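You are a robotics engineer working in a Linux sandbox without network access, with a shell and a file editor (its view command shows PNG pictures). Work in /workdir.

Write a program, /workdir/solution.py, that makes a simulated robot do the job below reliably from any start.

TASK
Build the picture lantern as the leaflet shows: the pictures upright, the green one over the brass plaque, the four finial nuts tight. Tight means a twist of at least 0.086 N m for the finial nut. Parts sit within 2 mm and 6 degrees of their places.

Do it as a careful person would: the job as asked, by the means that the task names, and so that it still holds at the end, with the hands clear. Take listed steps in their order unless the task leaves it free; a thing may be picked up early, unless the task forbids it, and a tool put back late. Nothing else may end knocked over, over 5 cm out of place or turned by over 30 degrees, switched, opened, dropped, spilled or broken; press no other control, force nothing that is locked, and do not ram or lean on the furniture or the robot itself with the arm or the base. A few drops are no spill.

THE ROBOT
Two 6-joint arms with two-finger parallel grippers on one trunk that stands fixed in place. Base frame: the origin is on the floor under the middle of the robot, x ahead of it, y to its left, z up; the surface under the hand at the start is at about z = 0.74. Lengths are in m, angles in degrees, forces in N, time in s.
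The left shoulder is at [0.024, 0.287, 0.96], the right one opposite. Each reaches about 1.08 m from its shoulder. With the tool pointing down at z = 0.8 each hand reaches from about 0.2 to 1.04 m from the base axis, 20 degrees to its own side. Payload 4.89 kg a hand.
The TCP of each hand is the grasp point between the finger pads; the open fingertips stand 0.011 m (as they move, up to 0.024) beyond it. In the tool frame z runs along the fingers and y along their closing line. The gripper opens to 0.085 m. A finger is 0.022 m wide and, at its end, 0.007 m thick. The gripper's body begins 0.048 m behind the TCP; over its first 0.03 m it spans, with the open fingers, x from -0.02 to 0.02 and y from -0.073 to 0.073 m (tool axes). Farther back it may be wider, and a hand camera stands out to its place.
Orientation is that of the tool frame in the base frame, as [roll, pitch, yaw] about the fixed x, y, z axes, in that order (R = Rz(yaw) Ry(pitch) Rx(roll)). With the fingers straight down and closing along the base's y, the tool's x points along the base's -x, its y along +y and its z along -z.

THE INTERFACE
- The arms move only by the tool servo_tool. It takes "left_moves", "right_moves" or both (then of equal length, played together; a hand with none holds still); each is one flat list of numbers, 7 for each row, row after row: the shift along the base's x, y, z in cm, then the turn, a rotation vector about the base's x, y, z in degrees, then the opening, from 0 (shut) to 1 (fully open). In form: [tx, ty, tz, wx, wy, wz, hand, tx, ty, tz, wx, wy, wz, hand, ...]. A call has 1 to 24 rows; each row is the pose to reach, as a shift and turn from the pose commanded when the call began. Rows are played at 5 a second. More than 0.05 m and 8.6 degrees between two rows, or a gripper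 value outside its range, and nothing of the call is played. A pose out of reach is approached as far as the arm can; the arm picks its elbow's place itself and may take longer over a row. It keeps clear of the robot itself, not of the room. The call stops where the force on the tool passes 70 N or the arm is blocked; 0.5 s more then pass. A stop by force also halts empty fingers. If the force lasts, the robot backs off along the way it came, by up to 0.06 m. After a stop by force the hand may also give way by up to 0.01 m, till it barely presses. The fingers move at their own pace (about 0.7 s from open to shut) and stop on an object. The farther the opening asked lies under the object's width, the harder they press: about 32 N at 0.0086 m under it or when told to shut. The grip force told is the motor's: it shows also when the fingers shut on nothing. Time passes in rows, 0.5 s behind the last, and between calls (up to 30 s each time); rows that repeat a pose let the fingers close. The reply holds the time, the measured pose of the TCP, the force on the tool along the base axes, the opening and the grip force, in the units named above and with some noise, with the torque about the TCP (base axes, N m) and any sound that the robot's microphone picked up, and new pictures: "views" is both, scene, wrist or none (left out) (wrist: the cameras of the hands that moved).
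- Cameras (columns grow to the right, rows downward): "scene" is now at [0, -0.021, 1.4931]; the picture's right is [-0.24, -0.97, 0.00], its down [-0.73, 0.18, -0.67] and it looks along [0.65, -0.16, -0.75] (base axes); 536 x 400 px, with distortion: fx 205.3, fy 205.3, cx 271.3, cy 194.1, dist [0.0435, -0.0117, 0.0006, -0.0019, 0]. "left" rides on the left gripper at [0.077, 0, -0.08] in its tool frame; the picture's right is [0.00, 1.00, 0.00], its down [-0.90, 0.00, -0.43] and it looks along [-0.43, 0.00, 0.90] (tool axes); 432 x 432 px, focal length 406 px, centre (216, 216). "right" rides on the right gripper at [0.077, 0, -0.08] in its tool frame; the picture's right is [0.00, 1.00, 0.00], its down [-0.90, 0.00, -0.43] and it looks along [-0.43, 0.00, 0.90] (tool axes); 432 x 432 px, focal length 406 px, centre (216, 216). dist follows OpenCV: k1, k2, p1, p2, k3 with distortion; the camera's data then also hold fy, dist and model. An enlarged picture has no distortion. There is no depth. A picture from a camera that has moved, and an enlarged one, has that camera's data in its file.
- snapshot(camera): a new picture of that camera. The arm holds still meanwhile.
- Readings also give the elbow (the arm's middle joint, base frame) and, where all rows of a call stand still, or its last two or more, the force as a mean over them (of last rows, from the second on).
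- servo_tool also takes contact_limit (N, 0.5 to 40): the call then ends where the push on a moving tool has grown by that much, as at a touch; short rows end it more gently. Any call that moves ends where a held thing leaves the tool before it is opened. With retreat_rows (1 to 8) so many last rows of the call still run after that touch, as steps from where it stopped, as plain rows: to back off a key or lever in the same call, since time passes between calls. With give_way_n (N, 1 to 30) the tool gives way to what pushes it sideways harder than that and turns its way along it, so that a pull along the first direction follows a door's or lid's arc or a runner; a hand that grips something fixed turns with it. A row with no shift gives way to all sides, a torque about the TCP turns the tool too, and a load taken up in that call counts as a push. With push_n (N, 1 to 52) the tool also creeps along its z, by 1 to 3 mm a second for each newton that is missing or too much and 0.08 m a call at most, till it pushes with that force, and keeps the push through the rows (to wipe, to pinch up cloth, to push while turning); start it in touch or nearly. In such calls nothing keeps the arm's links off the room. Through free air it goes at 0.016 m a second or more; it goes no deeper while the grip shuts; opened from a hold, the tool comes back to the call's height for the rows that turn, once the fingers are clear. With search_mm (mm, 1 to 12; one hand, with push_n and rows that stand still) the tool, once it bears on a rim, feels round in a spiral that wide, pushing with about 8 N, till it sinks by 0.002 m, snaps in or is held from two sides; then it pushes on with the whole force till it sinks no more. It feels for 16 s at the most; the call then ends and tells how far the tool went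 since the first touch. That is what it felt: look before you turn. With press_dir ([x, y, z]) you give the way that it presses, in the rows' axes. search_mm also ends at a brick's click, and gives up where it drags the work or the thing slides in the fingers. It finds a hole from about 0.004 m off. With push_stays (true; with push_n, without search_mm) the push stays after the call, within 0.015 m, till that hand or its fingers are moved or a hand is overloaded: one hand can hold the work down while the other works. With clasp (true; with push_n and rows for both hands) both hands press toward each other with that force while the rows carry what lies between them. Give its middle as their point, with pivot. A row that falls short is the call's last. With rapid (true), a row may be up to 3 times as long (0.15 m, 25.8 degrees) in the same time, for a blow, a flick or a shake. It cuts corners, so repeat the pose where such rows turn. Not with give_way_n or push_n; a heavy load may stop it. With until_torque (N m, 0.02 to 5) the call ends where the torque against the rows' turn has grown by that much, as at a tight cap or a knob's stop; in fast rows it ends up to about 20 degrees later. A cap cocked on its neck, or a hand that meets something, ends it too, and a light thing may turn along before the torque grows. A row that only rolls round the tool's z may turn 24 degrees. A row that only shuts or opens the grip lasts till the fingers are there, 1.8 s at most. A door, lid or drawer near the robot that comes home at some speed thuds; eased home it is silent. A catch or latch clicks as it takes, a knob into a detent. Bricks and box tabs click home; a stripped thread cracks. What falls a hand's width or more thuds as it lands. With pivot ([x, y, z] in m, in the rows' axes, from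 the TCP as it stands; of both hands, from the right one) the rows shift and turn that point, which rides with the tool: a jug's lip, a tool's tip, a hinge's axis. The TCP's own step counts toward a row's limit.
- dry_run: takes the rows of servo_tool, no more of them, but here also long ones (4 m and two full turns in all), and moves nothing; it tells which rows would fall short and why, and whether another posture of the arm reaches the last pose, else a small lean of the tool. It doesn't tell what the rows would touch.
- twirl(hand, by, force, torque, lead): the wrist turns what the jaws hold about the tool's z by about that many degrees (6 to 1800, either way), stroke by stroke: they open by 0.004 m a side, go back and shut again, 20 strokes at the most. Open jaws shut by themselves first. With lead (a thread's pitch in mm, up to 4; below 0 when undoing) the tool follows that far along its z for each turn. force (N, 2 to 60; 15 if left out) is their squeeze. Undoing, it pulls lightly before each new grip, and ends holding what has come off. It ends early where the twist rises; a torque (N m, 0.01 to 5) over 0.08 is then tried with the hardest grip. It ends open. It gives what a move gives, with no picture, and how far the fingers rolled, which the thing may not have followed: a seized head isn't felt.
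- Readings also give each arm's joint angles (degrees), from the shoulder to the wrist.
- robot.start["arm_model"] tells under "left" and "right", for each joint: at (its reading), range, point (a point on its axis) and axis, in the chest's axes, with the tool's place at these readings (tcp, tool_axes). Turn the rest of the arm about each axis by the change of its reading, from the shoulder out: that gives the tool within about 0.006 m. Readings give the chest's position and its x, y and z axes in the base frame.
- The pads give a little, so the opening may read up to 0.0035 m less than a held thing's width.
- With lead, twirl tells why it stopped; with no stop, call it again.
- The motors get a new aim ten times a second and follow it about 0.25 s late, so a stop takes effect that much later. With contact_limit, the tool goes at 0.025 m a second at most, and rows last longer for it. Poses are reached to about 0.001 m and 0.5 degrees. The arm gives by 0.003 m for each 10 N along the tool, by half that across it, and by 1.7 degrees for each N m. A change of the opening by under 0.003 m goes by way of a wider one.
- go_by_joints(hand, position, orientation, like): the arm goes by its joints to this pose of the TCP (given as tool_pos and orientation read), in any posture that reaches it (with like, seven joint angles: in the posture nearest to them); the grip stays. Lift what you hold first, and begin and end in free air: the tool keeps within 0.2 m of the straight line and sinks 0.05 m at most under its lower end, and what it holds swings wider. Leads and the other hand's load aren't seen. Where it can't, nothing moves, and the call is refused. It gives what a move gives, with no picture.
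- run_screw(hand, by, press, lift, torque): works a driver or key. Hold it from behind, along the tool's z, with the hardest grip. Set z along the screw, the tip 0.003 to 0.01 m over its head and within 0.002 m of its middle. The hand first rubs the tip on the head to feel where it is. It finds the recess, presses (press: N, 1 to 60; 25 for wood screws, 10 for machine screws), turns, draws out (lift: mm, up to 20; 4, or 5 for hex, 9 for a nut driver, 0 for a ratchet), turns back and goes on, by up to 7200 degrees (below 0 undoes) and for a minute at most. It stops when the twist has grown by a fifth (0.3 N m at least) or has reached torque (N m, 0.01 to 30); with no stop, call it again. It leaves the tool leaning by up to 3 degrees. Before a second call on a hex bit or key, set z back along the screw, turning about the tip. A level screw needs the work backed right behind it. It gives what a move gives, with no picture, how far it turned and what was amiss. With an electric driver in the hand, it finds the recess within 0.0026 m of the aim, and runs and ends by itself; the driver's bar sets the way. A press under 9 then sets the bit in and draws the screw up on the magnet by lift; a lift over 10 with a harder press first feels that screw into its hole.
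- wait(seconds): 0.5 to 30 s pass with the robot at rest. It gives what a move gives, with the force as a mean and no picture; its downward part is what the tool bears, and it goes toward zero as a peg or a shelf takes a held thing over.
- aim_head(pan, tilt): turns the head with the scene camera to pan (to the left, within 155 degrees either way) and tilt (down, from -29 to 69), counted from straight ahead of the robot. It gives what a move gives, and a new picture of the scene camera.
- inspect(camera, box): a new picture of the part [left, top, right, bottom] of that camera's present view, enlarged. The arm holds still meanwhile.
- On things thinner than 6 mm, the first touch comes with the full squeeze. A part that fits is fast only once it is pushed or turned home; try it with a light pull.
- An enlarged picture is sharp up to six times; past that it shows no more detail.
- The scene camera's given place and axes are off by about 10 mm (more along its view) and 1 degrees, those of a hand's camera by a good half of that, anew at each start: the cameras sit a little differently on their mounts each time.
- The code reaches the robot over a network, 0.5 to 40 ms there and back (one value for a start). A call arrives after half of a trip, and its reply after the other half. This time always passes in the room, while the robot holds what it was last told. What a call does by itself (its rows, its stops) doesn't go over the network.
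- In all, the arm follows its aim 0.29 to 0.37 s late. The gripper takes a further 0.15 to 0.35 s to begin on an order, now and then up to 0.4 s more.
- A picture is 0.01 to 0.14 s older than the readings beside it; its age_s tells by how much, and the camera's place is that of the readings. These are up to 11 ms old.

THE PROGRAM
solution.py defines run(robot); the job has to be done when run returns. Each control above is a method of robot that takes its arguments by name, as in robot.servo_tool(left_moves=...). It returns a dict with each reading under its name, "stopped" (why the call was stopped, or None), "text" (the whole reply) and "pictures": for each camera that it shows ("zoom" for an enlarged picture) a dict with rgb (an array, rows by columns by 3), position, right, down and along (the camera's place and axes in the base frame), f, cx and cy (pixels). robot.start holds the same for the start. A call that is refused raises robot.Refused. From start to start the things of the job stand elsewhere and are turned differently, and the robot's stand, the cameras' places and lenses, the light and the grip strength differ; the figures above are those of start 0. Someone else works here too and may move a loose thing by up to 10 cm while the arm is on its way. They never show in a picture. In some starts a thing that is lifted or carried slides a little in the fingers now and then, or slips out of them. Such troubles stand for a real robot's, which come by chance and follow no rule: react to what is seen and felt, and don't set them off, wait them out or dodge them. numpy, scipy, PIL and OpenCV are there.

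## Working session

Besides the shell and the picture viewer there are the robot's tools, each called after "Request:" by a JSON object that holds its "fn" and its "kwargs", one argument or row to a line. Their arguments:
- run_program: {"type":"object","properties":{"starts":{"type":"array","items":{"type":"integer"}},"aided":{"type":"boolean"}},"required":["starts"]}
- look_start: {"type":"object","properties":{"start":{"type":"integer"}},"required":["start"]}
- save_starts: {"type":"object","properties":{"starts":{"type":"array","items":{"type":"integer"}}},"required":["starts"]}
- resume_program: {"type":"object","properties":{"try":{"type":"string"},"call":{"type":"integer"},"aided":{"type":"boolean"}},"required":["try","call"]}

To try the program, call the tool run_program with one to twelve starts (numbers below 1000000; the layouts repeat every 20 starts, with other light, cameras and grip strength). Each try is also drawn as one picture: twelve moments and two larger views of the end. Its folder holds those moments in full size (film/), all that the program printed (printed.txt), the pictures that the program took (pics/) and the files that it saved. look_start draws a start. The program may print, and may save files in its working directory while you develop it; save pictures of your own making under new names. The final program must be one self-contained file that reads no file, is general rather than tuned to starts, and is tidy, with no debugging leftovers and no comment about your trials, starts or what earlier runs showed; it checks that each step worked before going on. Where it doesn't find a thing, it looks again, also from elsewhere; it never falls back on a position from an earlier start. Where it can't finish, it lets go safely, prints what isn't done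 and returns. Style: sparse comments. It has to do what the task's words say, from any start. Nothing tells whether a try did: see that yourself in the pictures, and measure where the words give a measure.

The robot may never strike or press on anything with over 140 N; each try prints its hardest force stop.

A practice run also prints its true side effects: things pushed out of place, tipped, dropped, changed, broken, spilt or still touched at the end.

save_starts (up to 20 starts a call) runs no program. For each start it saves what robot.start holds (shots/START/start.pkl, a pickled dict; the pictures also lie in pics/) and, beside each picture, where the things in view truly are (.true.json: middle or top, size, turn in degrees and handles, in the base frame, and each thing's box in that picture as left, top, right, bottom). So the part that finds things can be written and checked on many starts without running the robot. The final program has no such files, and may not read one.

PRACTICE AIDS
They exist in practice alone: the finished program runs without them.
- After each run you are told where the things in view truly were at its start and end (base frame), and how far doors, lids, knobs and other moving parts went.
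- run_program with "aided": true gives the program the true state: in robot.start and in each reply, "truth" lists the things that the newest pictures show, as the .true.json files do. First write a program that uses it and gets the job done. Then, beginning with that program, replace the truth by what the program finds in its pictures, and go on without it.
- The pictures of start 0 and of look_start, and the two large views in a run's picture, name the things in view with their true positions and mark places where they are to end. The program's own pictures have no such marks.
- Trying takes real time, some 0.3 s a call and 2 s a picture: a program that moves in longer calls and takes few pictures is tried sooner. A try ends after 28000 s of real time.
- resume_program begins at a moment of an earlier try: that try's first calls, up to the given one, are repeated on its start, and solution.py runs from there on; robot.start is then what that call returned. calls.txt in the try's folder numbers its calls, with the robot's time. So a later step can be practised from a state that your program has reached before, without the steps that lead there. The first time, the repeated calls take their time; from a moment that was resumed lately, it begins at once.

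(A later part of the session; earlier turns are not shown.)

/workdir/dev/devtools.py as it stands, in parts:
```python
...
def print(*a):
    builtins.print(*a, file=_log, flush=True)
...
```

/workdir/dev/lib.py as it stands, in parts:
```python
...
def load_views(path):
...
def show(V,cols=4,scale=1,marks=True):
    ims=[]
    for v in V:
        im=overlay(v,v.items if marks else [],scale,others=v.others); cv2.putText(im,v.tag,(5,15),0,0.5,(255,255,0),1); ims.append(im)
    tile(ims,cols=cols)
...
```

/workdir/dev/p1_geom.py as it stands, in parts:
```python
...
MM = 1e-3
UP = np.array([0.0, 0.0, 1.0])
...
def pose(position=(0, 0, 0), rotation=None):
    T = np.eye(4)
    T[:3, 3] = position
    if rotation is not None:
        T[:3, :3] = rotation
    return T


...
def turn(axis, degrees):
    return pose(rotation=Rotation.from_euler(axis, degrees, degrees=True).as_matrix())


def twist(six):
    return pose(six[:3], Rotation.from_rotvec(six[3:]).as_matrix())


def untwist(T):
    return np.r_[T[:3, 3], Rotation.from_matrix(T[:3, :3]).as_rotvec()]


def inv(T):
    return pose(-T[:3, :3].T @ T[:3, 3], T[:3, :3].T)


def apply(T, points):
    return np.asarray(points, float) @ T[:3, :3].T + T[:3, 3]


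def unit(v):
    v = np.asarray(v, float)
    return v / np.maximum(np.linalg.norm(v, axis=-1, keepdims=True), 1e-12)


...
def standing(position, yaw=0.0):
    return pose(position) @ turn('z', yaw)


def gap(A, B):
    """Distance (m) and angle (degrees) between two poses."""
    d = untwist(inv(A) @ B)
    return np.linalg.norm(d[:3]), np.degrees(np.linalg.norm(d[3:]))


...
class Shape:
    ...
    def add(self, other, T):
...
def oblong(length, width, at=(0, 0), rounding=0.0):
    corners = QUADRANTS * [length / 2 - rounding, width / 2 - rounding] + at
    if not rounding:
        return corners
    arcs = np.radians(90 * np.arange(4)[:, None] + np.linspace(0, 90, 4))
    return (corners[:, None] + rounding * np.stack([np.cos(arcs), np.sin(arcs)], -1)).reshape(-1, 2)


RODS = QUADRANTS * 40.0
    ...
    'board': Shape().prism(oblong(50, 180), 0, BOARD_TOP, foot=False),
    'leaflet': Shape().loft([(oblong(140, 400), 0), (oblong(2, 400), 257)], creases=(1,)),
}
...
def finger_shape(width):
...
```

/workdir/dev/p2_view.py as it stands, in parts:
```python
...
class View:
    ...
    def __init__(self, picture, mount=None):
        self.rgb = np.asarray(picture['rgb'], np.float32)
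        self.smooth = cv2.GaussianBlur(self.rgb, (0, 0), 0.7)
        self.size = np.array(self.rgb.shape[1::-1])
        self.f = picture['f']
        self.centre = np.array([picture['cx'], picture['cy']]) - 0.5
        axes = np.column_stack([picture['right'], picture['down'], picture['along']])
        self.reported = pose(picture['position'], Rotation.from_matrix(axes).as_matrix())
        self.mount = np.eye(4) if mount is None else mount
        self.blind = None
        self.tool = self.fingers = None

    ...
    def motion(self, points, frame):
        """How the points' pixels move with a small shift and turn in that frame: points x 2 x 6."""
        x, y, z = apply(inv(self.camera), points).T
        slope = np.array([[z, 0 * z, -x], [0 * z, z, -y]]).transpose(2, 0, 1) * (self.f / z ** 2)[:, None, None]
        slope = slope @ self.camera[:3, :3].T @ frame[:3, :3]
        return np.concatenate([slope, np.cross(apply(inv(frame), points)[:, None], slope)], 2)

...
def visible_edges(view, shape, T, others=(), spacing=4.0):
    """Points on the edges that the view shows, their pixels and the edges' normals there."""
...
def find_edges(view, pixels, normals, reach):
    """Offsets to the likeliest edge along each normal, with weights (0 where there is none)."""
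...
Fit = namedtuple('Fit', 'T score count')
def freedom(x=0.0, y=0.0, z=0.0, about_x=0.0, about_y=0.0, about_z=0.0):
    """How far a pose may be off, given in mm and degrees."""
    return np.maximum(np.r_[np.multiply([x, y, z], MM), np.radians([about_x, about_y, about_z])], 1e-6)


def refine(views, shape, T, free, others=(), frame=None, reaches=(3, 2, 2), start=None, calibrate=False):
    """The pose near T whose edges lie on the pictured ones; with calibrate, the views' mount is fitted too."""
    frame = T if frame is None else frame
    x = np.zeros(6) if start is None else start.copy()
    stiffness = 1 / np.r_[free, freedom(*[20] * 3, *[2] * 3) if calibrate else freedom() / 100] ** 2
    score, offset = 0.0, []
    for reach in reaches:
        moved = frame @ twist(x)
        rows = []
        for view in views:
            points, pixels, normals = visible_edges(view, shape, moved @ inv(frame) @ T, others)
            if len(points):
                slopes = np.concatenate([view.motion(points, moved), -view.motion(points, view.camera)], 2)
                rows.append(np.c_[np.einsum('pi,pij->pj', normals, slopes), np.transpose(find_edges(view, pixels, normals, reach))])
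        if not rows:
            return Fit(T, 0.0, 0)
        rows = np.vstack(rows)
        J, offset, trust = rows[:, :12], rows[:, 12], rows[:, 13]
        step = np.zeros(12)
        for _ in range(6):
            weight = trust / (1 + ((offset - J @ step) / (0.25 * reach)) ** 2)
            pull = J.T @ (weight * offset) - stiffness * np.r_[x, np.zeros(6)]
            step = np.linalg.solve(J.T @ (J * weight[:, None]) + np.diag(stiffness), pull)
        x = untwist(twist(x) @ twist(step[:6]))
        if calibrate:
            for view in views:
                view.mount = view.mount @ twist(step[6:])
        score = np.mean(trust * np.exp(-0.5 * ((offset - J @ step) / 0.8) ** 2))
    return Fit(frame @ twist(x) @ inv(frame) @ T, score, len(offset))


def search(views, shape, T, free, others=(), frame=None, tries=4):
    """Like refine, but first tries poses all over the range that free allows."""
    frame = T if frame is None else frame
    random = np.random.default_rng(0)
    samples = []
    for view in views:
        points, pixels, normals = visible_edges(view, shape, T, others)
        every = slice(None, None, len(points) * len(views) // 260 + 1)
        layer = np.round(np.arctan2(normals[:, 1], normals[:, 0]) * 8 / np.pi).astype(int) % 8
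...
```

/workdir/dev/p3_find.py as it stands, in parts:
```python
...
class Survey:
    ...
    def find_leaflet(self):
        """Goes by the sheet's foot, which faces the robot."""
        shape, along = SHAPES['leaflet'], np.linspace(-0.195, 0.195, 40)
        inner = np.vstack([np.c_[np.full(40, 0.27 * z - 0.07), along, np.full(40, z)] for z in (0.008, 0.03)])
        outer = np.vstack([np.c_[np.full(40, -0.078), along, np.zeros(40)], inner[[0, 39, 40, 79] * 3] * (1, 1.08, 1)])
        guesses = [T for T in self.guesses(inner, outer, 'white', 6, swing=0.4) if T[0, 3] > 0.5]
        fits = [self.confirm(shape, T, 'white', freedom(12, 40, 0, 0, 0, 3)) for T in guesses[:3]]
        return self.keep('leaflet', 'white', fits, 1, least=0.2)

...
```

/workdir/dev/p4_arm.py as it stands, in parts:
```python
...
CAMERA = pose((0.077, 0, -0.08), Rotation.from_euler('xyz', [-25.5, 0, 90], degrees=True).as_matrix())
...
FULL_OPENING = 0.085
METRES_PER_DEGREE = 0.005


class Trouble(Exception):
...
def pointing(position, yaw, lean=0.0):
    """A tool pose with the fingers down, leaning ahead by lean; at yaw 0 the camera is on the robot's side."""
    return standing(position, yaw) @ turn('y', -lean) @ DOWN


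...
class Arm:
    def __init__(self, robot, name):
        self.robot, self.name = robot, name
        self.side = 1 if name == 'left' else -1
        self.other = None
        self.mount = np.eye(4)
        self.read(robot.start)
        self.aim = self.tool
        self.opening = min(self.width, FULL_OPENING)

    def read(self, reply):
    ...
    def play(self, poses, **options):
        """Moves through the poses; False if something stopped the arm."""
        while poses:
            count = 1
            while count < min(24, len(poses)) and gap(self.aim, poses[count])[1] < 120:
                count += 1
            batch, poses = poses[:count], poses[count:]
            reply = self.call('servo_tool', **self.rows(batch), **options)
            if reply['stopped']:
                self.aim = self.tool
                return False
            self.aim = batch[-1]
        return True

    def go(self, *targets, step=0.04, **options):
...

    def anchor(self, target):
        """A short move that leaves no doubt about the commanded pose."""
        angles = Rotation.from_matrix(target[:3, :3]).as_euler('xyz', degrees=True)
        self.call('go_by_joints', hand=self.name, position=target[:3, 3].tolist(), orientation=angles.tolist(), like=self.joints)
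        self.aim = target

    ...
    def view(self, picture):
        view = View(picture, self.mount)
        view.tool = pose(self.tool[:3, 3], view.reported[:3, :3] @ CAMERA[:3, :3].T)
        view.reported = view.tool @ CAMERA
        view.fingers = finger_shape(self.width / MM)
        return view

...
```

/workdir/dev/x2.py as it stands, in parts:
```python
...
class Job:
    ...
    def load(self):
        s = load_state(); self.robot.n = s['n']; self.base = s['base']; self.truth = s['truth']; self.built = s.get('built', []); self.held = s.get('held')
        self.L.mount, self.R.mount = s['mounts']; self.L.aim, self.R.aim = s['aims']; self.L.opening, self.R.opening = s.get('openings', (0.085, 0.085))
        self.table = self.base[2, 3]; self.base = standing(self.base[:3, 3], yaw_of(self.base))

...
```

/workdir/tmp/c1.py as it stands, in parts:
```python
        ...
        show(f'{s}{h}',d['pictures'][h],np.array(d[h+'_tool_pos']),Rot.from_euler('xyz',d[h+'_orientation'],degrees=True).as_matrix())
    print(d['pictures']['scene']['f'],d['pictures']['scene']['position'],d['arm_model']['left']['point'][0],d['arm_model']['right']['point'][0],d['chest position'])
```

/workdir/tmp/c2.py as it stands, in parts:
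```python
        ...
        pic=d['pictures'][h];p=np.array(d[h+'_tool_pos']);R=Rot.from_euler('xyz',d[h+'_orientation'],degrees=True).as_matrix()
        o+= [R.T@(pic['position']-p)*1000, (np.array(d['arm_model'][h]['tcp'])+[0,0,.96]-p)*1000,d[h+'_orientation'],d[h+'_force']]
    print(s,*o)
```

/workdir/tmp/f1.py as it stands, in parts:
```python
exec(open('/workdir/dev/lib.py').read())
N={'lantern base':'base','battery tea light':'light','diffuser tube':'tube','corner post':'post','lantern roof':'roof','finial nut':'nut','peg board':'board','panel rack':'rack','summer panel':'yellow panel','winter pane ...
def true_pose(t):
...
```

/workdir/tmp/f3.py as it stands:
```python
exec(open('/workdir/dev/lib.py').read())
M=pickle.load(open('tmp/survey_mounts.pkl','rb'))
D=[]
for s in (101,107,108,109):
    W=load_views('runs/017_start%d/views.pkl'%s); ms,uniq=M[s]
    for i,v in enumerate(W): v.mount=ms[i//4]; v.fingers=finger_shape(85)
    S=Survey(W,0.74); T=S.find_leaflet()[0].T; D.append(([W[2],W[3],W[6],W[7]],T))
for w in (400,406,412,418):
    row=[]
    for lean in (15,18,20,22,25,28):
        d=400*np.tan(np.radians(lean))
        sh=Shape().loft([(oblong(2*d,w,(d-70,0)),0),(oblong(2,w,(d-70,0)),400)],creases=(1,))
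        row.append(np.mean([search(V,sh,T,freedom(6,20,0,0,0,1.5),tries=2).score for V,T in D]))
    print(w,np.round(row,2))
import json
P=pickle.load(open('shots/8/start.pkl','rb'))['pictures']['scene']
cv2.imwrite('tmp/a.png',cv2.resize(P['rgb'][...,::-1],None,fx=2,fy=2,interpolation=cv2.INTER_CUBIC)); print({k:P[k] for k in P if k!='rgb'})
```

View /workdir/tmp/a.png

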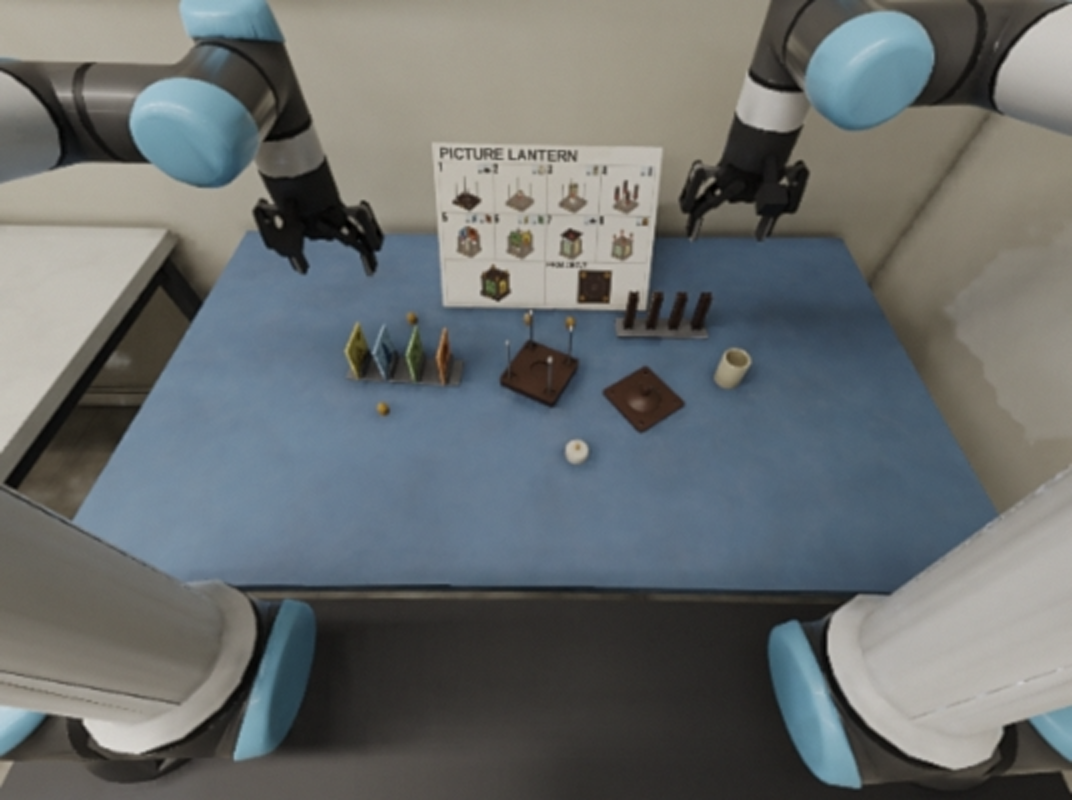

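```bash
cd /workdir && sed -i 's/for w in (400,406,412,418)/for w in (414,418,422,426)/; s/for lean in (15,18,20,22,25,28)/for lean in (26,28,30,32,35)/' tmp/f3.py && cat >> tmp/f3.py <<'E'
K=np.array([[P['f'],0,P['cx']],[0,P['fy'],P['cy']],[0,0,1]])
px=np.array([[443,306],[647,310],[433,143],[662,148]],float)/2
n=cv2.undistortPoints(px[:,None],K,P['dist'])[:,0]
R=np.c_[P['right'],P['down'],P['along']]; rays=np.c_[n,np.ones(4)]@R.T; e=P['position']
foot=[e+r*(0.74-e[2])/r[2] for r in rays[:2]]; w=np.linalg.norm(foot[0]-foot[1]); print(foot,w)
for z in np.arange(0.95,1.1,0.01):
    top=[e+r*(z-e[2])/r[2] for r in rays[2:]]; print(round(z-0.74,2),round(top[0][0]-foot[0][0],3),round(np.linalg.norm(top[0]-top[1])/w,3),end=' | ')
E
python3 tmp/f3.py
```

```text
414 [0.67 0.7  0.75 0.77 0.7 ]
418 [0.77 0.8  0.72 0.71 0.72]
422 [0.65 0.7  0.81 0.83 0.72]
426 [0.63 0.68 0.72 0.72 0.73]
{'position': array([-0.003,  0.002,  1.486]), 'right': array([ 0.021, -1.   ,  0.   ]), 'down': array([-0.802, -0.017, -0.597]), 'along': array([ 0.597,  0.013, -0.802]), 'f': 247.4, 'cx': 271.3, 'cy': 194.1, 'fy': 247.5, 'dist': array([ 0.043, -0.012,  0.001, -0.002,  0.   ]), 'model': 'radial', 'age_s': 0.017}
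[array([0.765, 0.231, 0.74 ]), array([ 0.763, -0.204,  0.74 ])] 0.4344285401868556
0.21 0.266 1.101 | 0.22 0.246 1.081 | 0.23 0.227 1.06 | 0.24 0.208 1.04 | 0.25 0.188 1.019 | 0.26 0.169 0.999 | 0.27 0.15 0.978 | 0.28 0.131 0.957 | 0.29 0.111 0.937 | 0.3 0.092 0.916 | 0.31 0.073 0.896 | 0.32 0.053 0.875 | 0.33 0.034 0.855 | 0.34 0.015 0.834 | 0.35 -0.005 0.813 | 0.36 -0.024 0.793 | 
```

```bash
cd /workdir && python3 - <<'E'
s=open('dev/p1_geom.py').read()
s=s.replace("[(oblong(140, 400), 0), (oblong(2, 400), 257)]","[(oblong(300, 422), 0), (oblong(2, 422), 260)]")
open('dev/p1_geom.py','w').write(s)
s=open('dev/p3_find.py').read()
s=s.replace("np.linspace(-0.195, 0.195, 40)","np.linspace(-0.205, 0.205, 40)").replace("0.27 * z - 0.07","0.58 * z - 0.15").replace("for z in (0.008, 0.03)","for z in (0.006, 0.025)").replace("np.full(40, -0.078)","np.full(40, -0.158)").replace("T[0, 3] > 0.5]","T[0, 3] > 0.6]")
open('dev/p3_find.py','w').write(s)
import pickle,numpy as np
np.set_printoptions(precision=3,suppress=True)
S=pickle.load(open('shots/8/start.pkl','rb'))
m=S['arm_model']['left']
print(m if not isinstance(m,dict) else {k:m[k] for k in m})
E
cat runs/017_start100/log.txt | cut -c1-600; python3 tmp/f1.py 100 101 102 103 104 105 106 107 108 109
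```

```text
{'at': [-0.46, 1.72, 0.0, 107.13, 108.85, 90.0, -0.46], 'range': [[-170.0, 170.0], [-95.0, 112.0], [0.0, 0.0], [2.0, 164.0], [-66.0, 273.0], [-170.0, 170.0], [-175.0, 175.0]], 'point': [[0.06, 0.42, 0.0], [0.0611, 0.282, 0.0], [0.0611, 0.282, 0.0], [0.0728, 0.4131, 0.4248], [0.4438, 0.4161, 0.2982], [0.4448, 0.2891, 0.2982], [0.5448, 0.2899, 0.1982]], 'axis': [[0.0, 0.0, -1.0], [-0.0081, 1.0, 0.0], [0.0, 0.0, 0.0], [-0.0081, 1.0, 0.0], [0.0081, -1.0, 0.0], [1.0, 0.0081, 0.0], [0.0, 0.0, 1.0]], 'slides': [False, False, False, False, False, False, False], 'tcp': [0.5448, 0.2899, 0.0561], 'tool_axes': [[-1.0, 0.0, 0.0], [0.0, 1.0, 0.0], [0.0, 0.0, -1.0]]}
left 0.42 0.38 (np.float64(0.0010082160277222992), np.float64(0.22360677504512225))
left 0.42 0.12 (np.float64(0.000315176316341), np.float64(0.22360677504512225))
left 0.68 0.14 (np.float64(0.012873587721251167), np.float64(1.0175158410672127))
left 0.68 0.42 (np.float64(0.012839212499412703), np.float64(0.8062256740744664))
right 0.42 0.38 (np.float64(0.00042973621887910143), np.float64(0.10000000000000203))
right 0.42 0.12 (np.float64(0.0007077594899545914), np.float64(0.10000000000000203))
right 0.68 0.14 (np.float64(0.01135881408876967), np.float64(0.9070023431343731))
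right 0.68 0.42 (np.float64(0.012406863686079258), np.float64(0.8078595930102771))
100 19 5s leaflet 0.70 rack 0.66 blue 0.52(3) [ 1.019 -0.024] -2
101 19 5s leaflet 0.73 rack 0.52 [0.912 0.05 ] 4
102 19 5s leaflet 0.61 rack 0.57 orange 0.69(3) [1.061 0.017] -2
103 19 5s leaflet 0.71 rack 0.50 [1.005 0.02 ] 4
104 19 5s leaflet 0.77 rack 0.73 [0.998 0.116] 1
105 19 5s leaflet 0.59 rack 0.68 green 0.77(5) [ 1.069 -0.016] 1
106 19 6s leaflet 0.72 rack 0.61 green 0.67(3) [1.007 0.133] -3
107 19 5s leaflet 0.77 rack 0.60 orange 0.72(3) yellow 0.77(5) [0.928 0.213] 11
108 19 6s leaflet 0.67 rack 0.54 [ 0.897 -0.002] -1
109 19 6s leaflet 0.76 rack 0.46 blue 0.66(3) orange 0.69(3) [0.928 0.031] 3
```

```bash
cd /workdir && cat > tmp/r.py <<'E'
exec(open('/workdir/dev/lib.py').read())
import re
def spare(side,tool):
    wrist=apply(tool,(0,0,-0.242))-(0.06,side*0.42,0.96)
    pan=np.arctan2(wrist[1],wrist[0])+side*np.arcsin(0.131/np.hypot(*wrist[:2]))
    plane=np.array([[np.cos(pan),np.sin(pan),0],UP]); a=unit(plane@tool[:3,2])
    return 0.816-np.linalg.norm(plane@wrist-0.1*np.array([-a[1],a[0]]))
def eye(x, y, z, lean):
    T = pointing((0, 0, 0), 0, lean)
    return pose(np.array((x, y, z)) - (T @ CAMERA)[:3, 3]) @ T
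print(spare(1,eye(0.68,0.14,1.25,-22)),spare(1,eye(0.68,0.42,1.25,-22)),spare(-1,eye(0.68,-0.14,1.25,-22)),spare(-1,eye(0.68,-0.42,1.25,-22)))
for s in (0,5,13):
    S=pickle.load(open('shots/%d/start.pkl'%s,'rb')); print(S['chest position'],[ (np.array(S['arm_model'][a]['point'])[[0]],np.linalg.norm(np.subtract(S['arm_model'][a]['point'][3],S['arm_model'][a]['point'][4]))) for a in('left','right')])
L=[];
for line in open('tmp/layouts.txt'):
    if line.startswith('=='): L.append([]); continue
    m=re.match(r'\s+(.*?) \[(.*?)\] \[.*?\] (\S+)',line); L[-1].append((m[1],np.array(eval(m[2])),float(m[3])))
for i,l in enumerate(L):
    b=[t for t in l if t[0]=='lantern base']
    if not b: print(i,'nobase'); continue
    B=standing((*b[0][1][:2],0.74),b[0][2]); out=[]
    for side in (1,-1):
        out.append('%s posts %.0f panels %.0f |'%('L' if side>0 else 'R',1000*min(spare(side,pointing(apply(B,(*r*MM,0.215)),0)) for r in RODS),1000*min(spare(side,pointing(apply(B@turn('z',a),(0,-0.04,0.218)),0)) for a in (0,90,180,270))))
    P=[t[1] for t in l if 'panel' in t[0] and 'rack' not in t[0]]; Q=[t[1] for t in l if 'post' in t[0]]
    print(i,B[:2,3],*out,'rack L %.0f R %.0f'%tuple(1000*min([spare(sd,pointing((*p[:2],0.99),0)) for p in P]+[9]) for sd in(1,-1)),'board L %.0f R %.0f'%tuple(1000*min([spare(sd,pointing((*p[:2],0.99),0)) for p in Q]+[9]) for sd in(1,-1)))
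E
python3 tmp/r.py
```

```text
-0.01418687374344385 0.02830242040140274 -0.01418687374344385 0.02830242040140274
[0.0002, -0.0001, 0.9601] [(array([[0.06, 0.42, 0.  ]]), np.float64(0.39203293229013303)), (array([[ 0.06, -0.42,  0.  ]]), np.float64(0.391928322528495))]
[0.0002, 0.0, 0.9602] [(array([[0.06, 0.42, 0.  ]]), np.float64(0.3919804204293883)), (array([[ 0.06, -0.42,  0.  ]]), np.float64(0.3920179205087441))]
[0.0, 0.0, 0.9599] [(array([[0.06, 0.42, 0.  ]]), np.float64(0.3920509533211213)), (array([[ 0.06, -0.42,  0.  ]]), np.float64(0.3919635442231841))]
0 [ 0.696 -0.139] L posts -12 panels 13 | R posts 139 panels 150 | rack L 109 R -71 board L -217 R 112
1 [0.501 0.025] L posts 232 panels 250 | R posts 201 panels 217 | rack L 285 R 5 board L -209 R 177
2 [0.79  0.007] L posts 4 panels 11 | R posts -6 panels 6 | rack L 69 R -181 board L -184 R 86
3 [ 0.69  -0.014] L posts 68 panels 87 | R posts 82 panels 103 | rack L 198 R -30 board L -218 R 79
4 [0.731 0.134] L posts 110 panels 116 | R posts -29 panels -18 | rack L 181 R -196 board L -104 R 77
5 [ 0.74  -0.042] L posts 12 panels 35 | R posts 57 panels 72 | rack L 53 R -141 board L -199 R 99
6 [ 0.717 -0.027] L posts 40 panels 57 | R posts 66 panels 88 | rack L 171 R -101 board L -246 R 62
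7 [0.611 0.1  ] L posts 189 panels 210 | R posts 74 panels 95 | rack L 247 R -174 board L -88 R 81
8 [0.571 0.008] L posts 179 panels 185 | R posts 164 panels 178 | rack L 288 R -38 board L -77 R 185
9 [0.551 0.02 ] L posts 197 panels 208 | R posts 169 panels 186 | rack L 252 R -117 board L -7 R 137
10 [ 0.695 -0.007] L posts 66 panels 90 | R posts 79 panels 90 | rack L 183 R -136 board L -168 R 57
11 [0.616 0.004] L posts 142 panels 150 | R posts 142 panels 144 | rack L 223 R -12 board L -103 R 286
12 [0.734 0.041] L posts 59 panels 82 | R posts 20 panels 35 | rack L 118 R -149 board L -156 R 59
13 [0.713 0.061] L posts 98 panels 100 | R posts 24 panels 42 | rack L 193 R -213 board L -69 R 68
14 [0.738 0.042] L posts 60 panels 73 | R posts 25 panels 28 | rack L 227 R -68 board L -37 R 83
15 [0.699 0.158] L posts 141 panels 155 | R posts -27 panels -3 | rack L 197 R -173 board L -57 R 93
16 [0.602 0.118] L posts 214 panels 219 | R posts 71 panels 86 | rack L 297 R -153 board L 13 R 171
17 [0.65  0.027] L posts 133 panels 135 | R posts 94 panels 108 | rack L 199 R -74 board L -136 R 140
18 [ 0.602 -0.049] L posts 113 panels 136 | R posts 173 panels 188 | rack L 94 R -86 board L -192 R 153
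19 [0.459 0.043] L posts 273 panels 288 | R posts 216 panels 230 | rack L 264 R -49 board L -57 R 243
```

```bash
cd /workdir && python3 - <<'E'
s=open('dev/p2_view.py').read()
a=s.index('def refine'); b=s.index('def search')
s=s[:a]+'''def refine(views, shape, T, free, others=(), frame=None, reaches=(3, 2, 2), start=None, calibrate=False):
    """The pose near T whose edges lie on the pictured ones; with calibrate, the views' mount is fitted too."""
    frame = T if frame is None else frame
    x = np.zeros(6) if start is None else start.copy()
    mount = freedom(*[20] * 3, *[2] * 3) if calibrate else freedom() / 100
    drift = np.repeat([1e-3] + [1e-3 if calibrate else 0.12 for _ in views[1:]], 2) * MM
    stiffness = 1 / np.r_[free, mount, drift] ** 2
    score, offset = 0.0, []
    for reach in reaches:
        moved = frame @ twist(x)
        rows = []
        for k, view in enumerate(views):
            points, pixels, normals = visible_edges(view, shape, moved @ inv(frame) @ T, others)
            if len(points):
                own = -np.einsum('pi,pij->pj', normals, view.motion(points, view.camera))
                rows.append(np.c_[np.einsum('pi,pij->pj', normals, view.motion(points, moved)), own,
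                                  np.kron(np.eye(len(views))[k], own[:, :2]), np.transpose(find_edges(view, pixels, normals, reach))])
        if not rows:
            return Fit(T, 0.0, 0)
        rows = np.vstack(rows)
        J, offset, trust = rows[:, :-2], rows[:, -2], rows[:, -1]
        step = np.zeros(len(stiffness))
        for _ in range(6):
            weight = trust / (1 + ((offset - J @ step) / (0.25 * reach)) ** 2)
            pull = J.T @ (weight * offset) - stiffness * np.r_[x, np.zeros(len(step) - 6)]
            step = np.linalg.solve(J.T @ (J * weight[:, None]) + np.diag(stiffness), pull)
        x = untwist(twist(x) @ twist(step[:6]))
        if calibrate:
            for view in views:
                view.mount = view.mount @ twist(step[6:12])
        score = np.mean(trust * np.exp(-0.5 * ((offset - J @ step) / 0.8) ** 2))
    return Fit(frame @ twist(x) @ inv(frame) @ T, score, len(offset))


'''+s[b:]
open('dev/p2_view.py','w').write(s)

s=open('dev/p4_arm.py').read()
s=s.replace('''            if reply['stopped']:
                self.aim = self.tool
                return False
            self.aim = batch[-1]
        return True
''','''            astray = gap(batch[-1], self.tool)[0] > 0.003
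            self.aim = self.tool if reply['stopped'] or astray else batch[-1]
            if reply['stopped']:
                return False
        return True
''')
s=s.replace('''    def anchor(self, target):''','''    def spare_reach(self, tool):
        wrist = apply(tool, (0, 0, -WRIST_LENGTH)) - self.shoulder
        pan = np.arctan2(wrist[1], wrist[0]) + self.side * np.arcsin(WRIST_ASIDE / max(np.hypot(*wrist[:2]), WRIST_ASIDE))
        plane = np.array([[np.cos(pan), np.sin(pan), 0], UP])
        out, up = unit(plane @ tool[:3, 2])
        return ARM_LENGTH - np.linalg.norm(plane @ wrist - WRIST_AHEAD * np.array([-up, out]))

    def anchor(self, target):''')
s=s.replace("METRES_PER_DEGREE = 0.005\n","METRES_PER_DEGREE = 0.005\nARM_LENGTH, WRIST_ASIDE, WRIST_AHEAD, WRIST_LENGTH = 0.816, 0.131, 0.1, 0.242\n")
s=s.replace("        self.other = None\n","        self.shoulder = np.add(robot.start['chest position'], robot.start['arm_model'][name]['point'][0])\n        self.other = None\n")
s=s.replace("        view.fingers = finger_shape(self.width / MM)\n","        view.fingers, view.arm = finger_shape(self.width / MM), self\n")
open('dev/p4_arm.py','w').write(s)
s=open('dev/p2_view.py').read()
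s=s.replace("self.tool = self.fingers = None","self.arm = self.tool = self.fingers = None")
open('dev/p2_view.py','w').write(s)
E
cat > tmp/s.py <<'E'
exec(open('/workdir/dev/lib.py').read())
V=load_views('runs/011_start9/views.pkl'); print([v.tag for v in V])
V=load_views('runs/016_start9/views.pkl'); print([v.tag for v in V])
show(V[:12],cols=4,marks=False)
import pickle
print(pickle.load(open('runs/014_start9/state_roof.pkl','rb'))['base'])
E
python3 tmp/s.py; sed -n 1,12p runs/014_start9/calls.txt | cut -c1-200
```

```text
['pick light', 'sight light', 'sight light', 'placed light', 'placed light', 'pick tube', 'sight tube', 'sight tube', 'placed tube', 'placed tube', 'pick post', 'sight post', 'sight post', 'placed post', 'placed post', 'pick post', 'sight post', 'sight post', 'placed post', 'placed post', 'pick post', 'sight post', 'sight post', 'placed post', 'placed post', 'pick post', 'sight post', 'sight post', 'placed post', 'placed post']
['pick nut', 'sight nut', 'sight nut', 'twirl', 'twirl', 'twirl', 'twirl', 'twirl', 'done', 'pick nut', 'sight nut', 'sight nut', 'done']
[[ 0.941  0.339  0.     0.551]
 [-0.339  0.941  0.     0.021]
 [ 0.     0.     1.     0.74 ]
 [ 0.     0.     0.     1.   ]]
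1 2.6 s servo_tool
2 6.1 s servo_tool
3 6.1 s snapshot
4 9.8 s servo_tool
5 9.8 s inspect
6 13.1 s servo_tool
7 13.1 s inspect
8 16.2 s servo_tool
9 16.2 s inspect
10 19.5 s servo_tool
11 19.6 s inspect
12 23.6 s servo_tool
```

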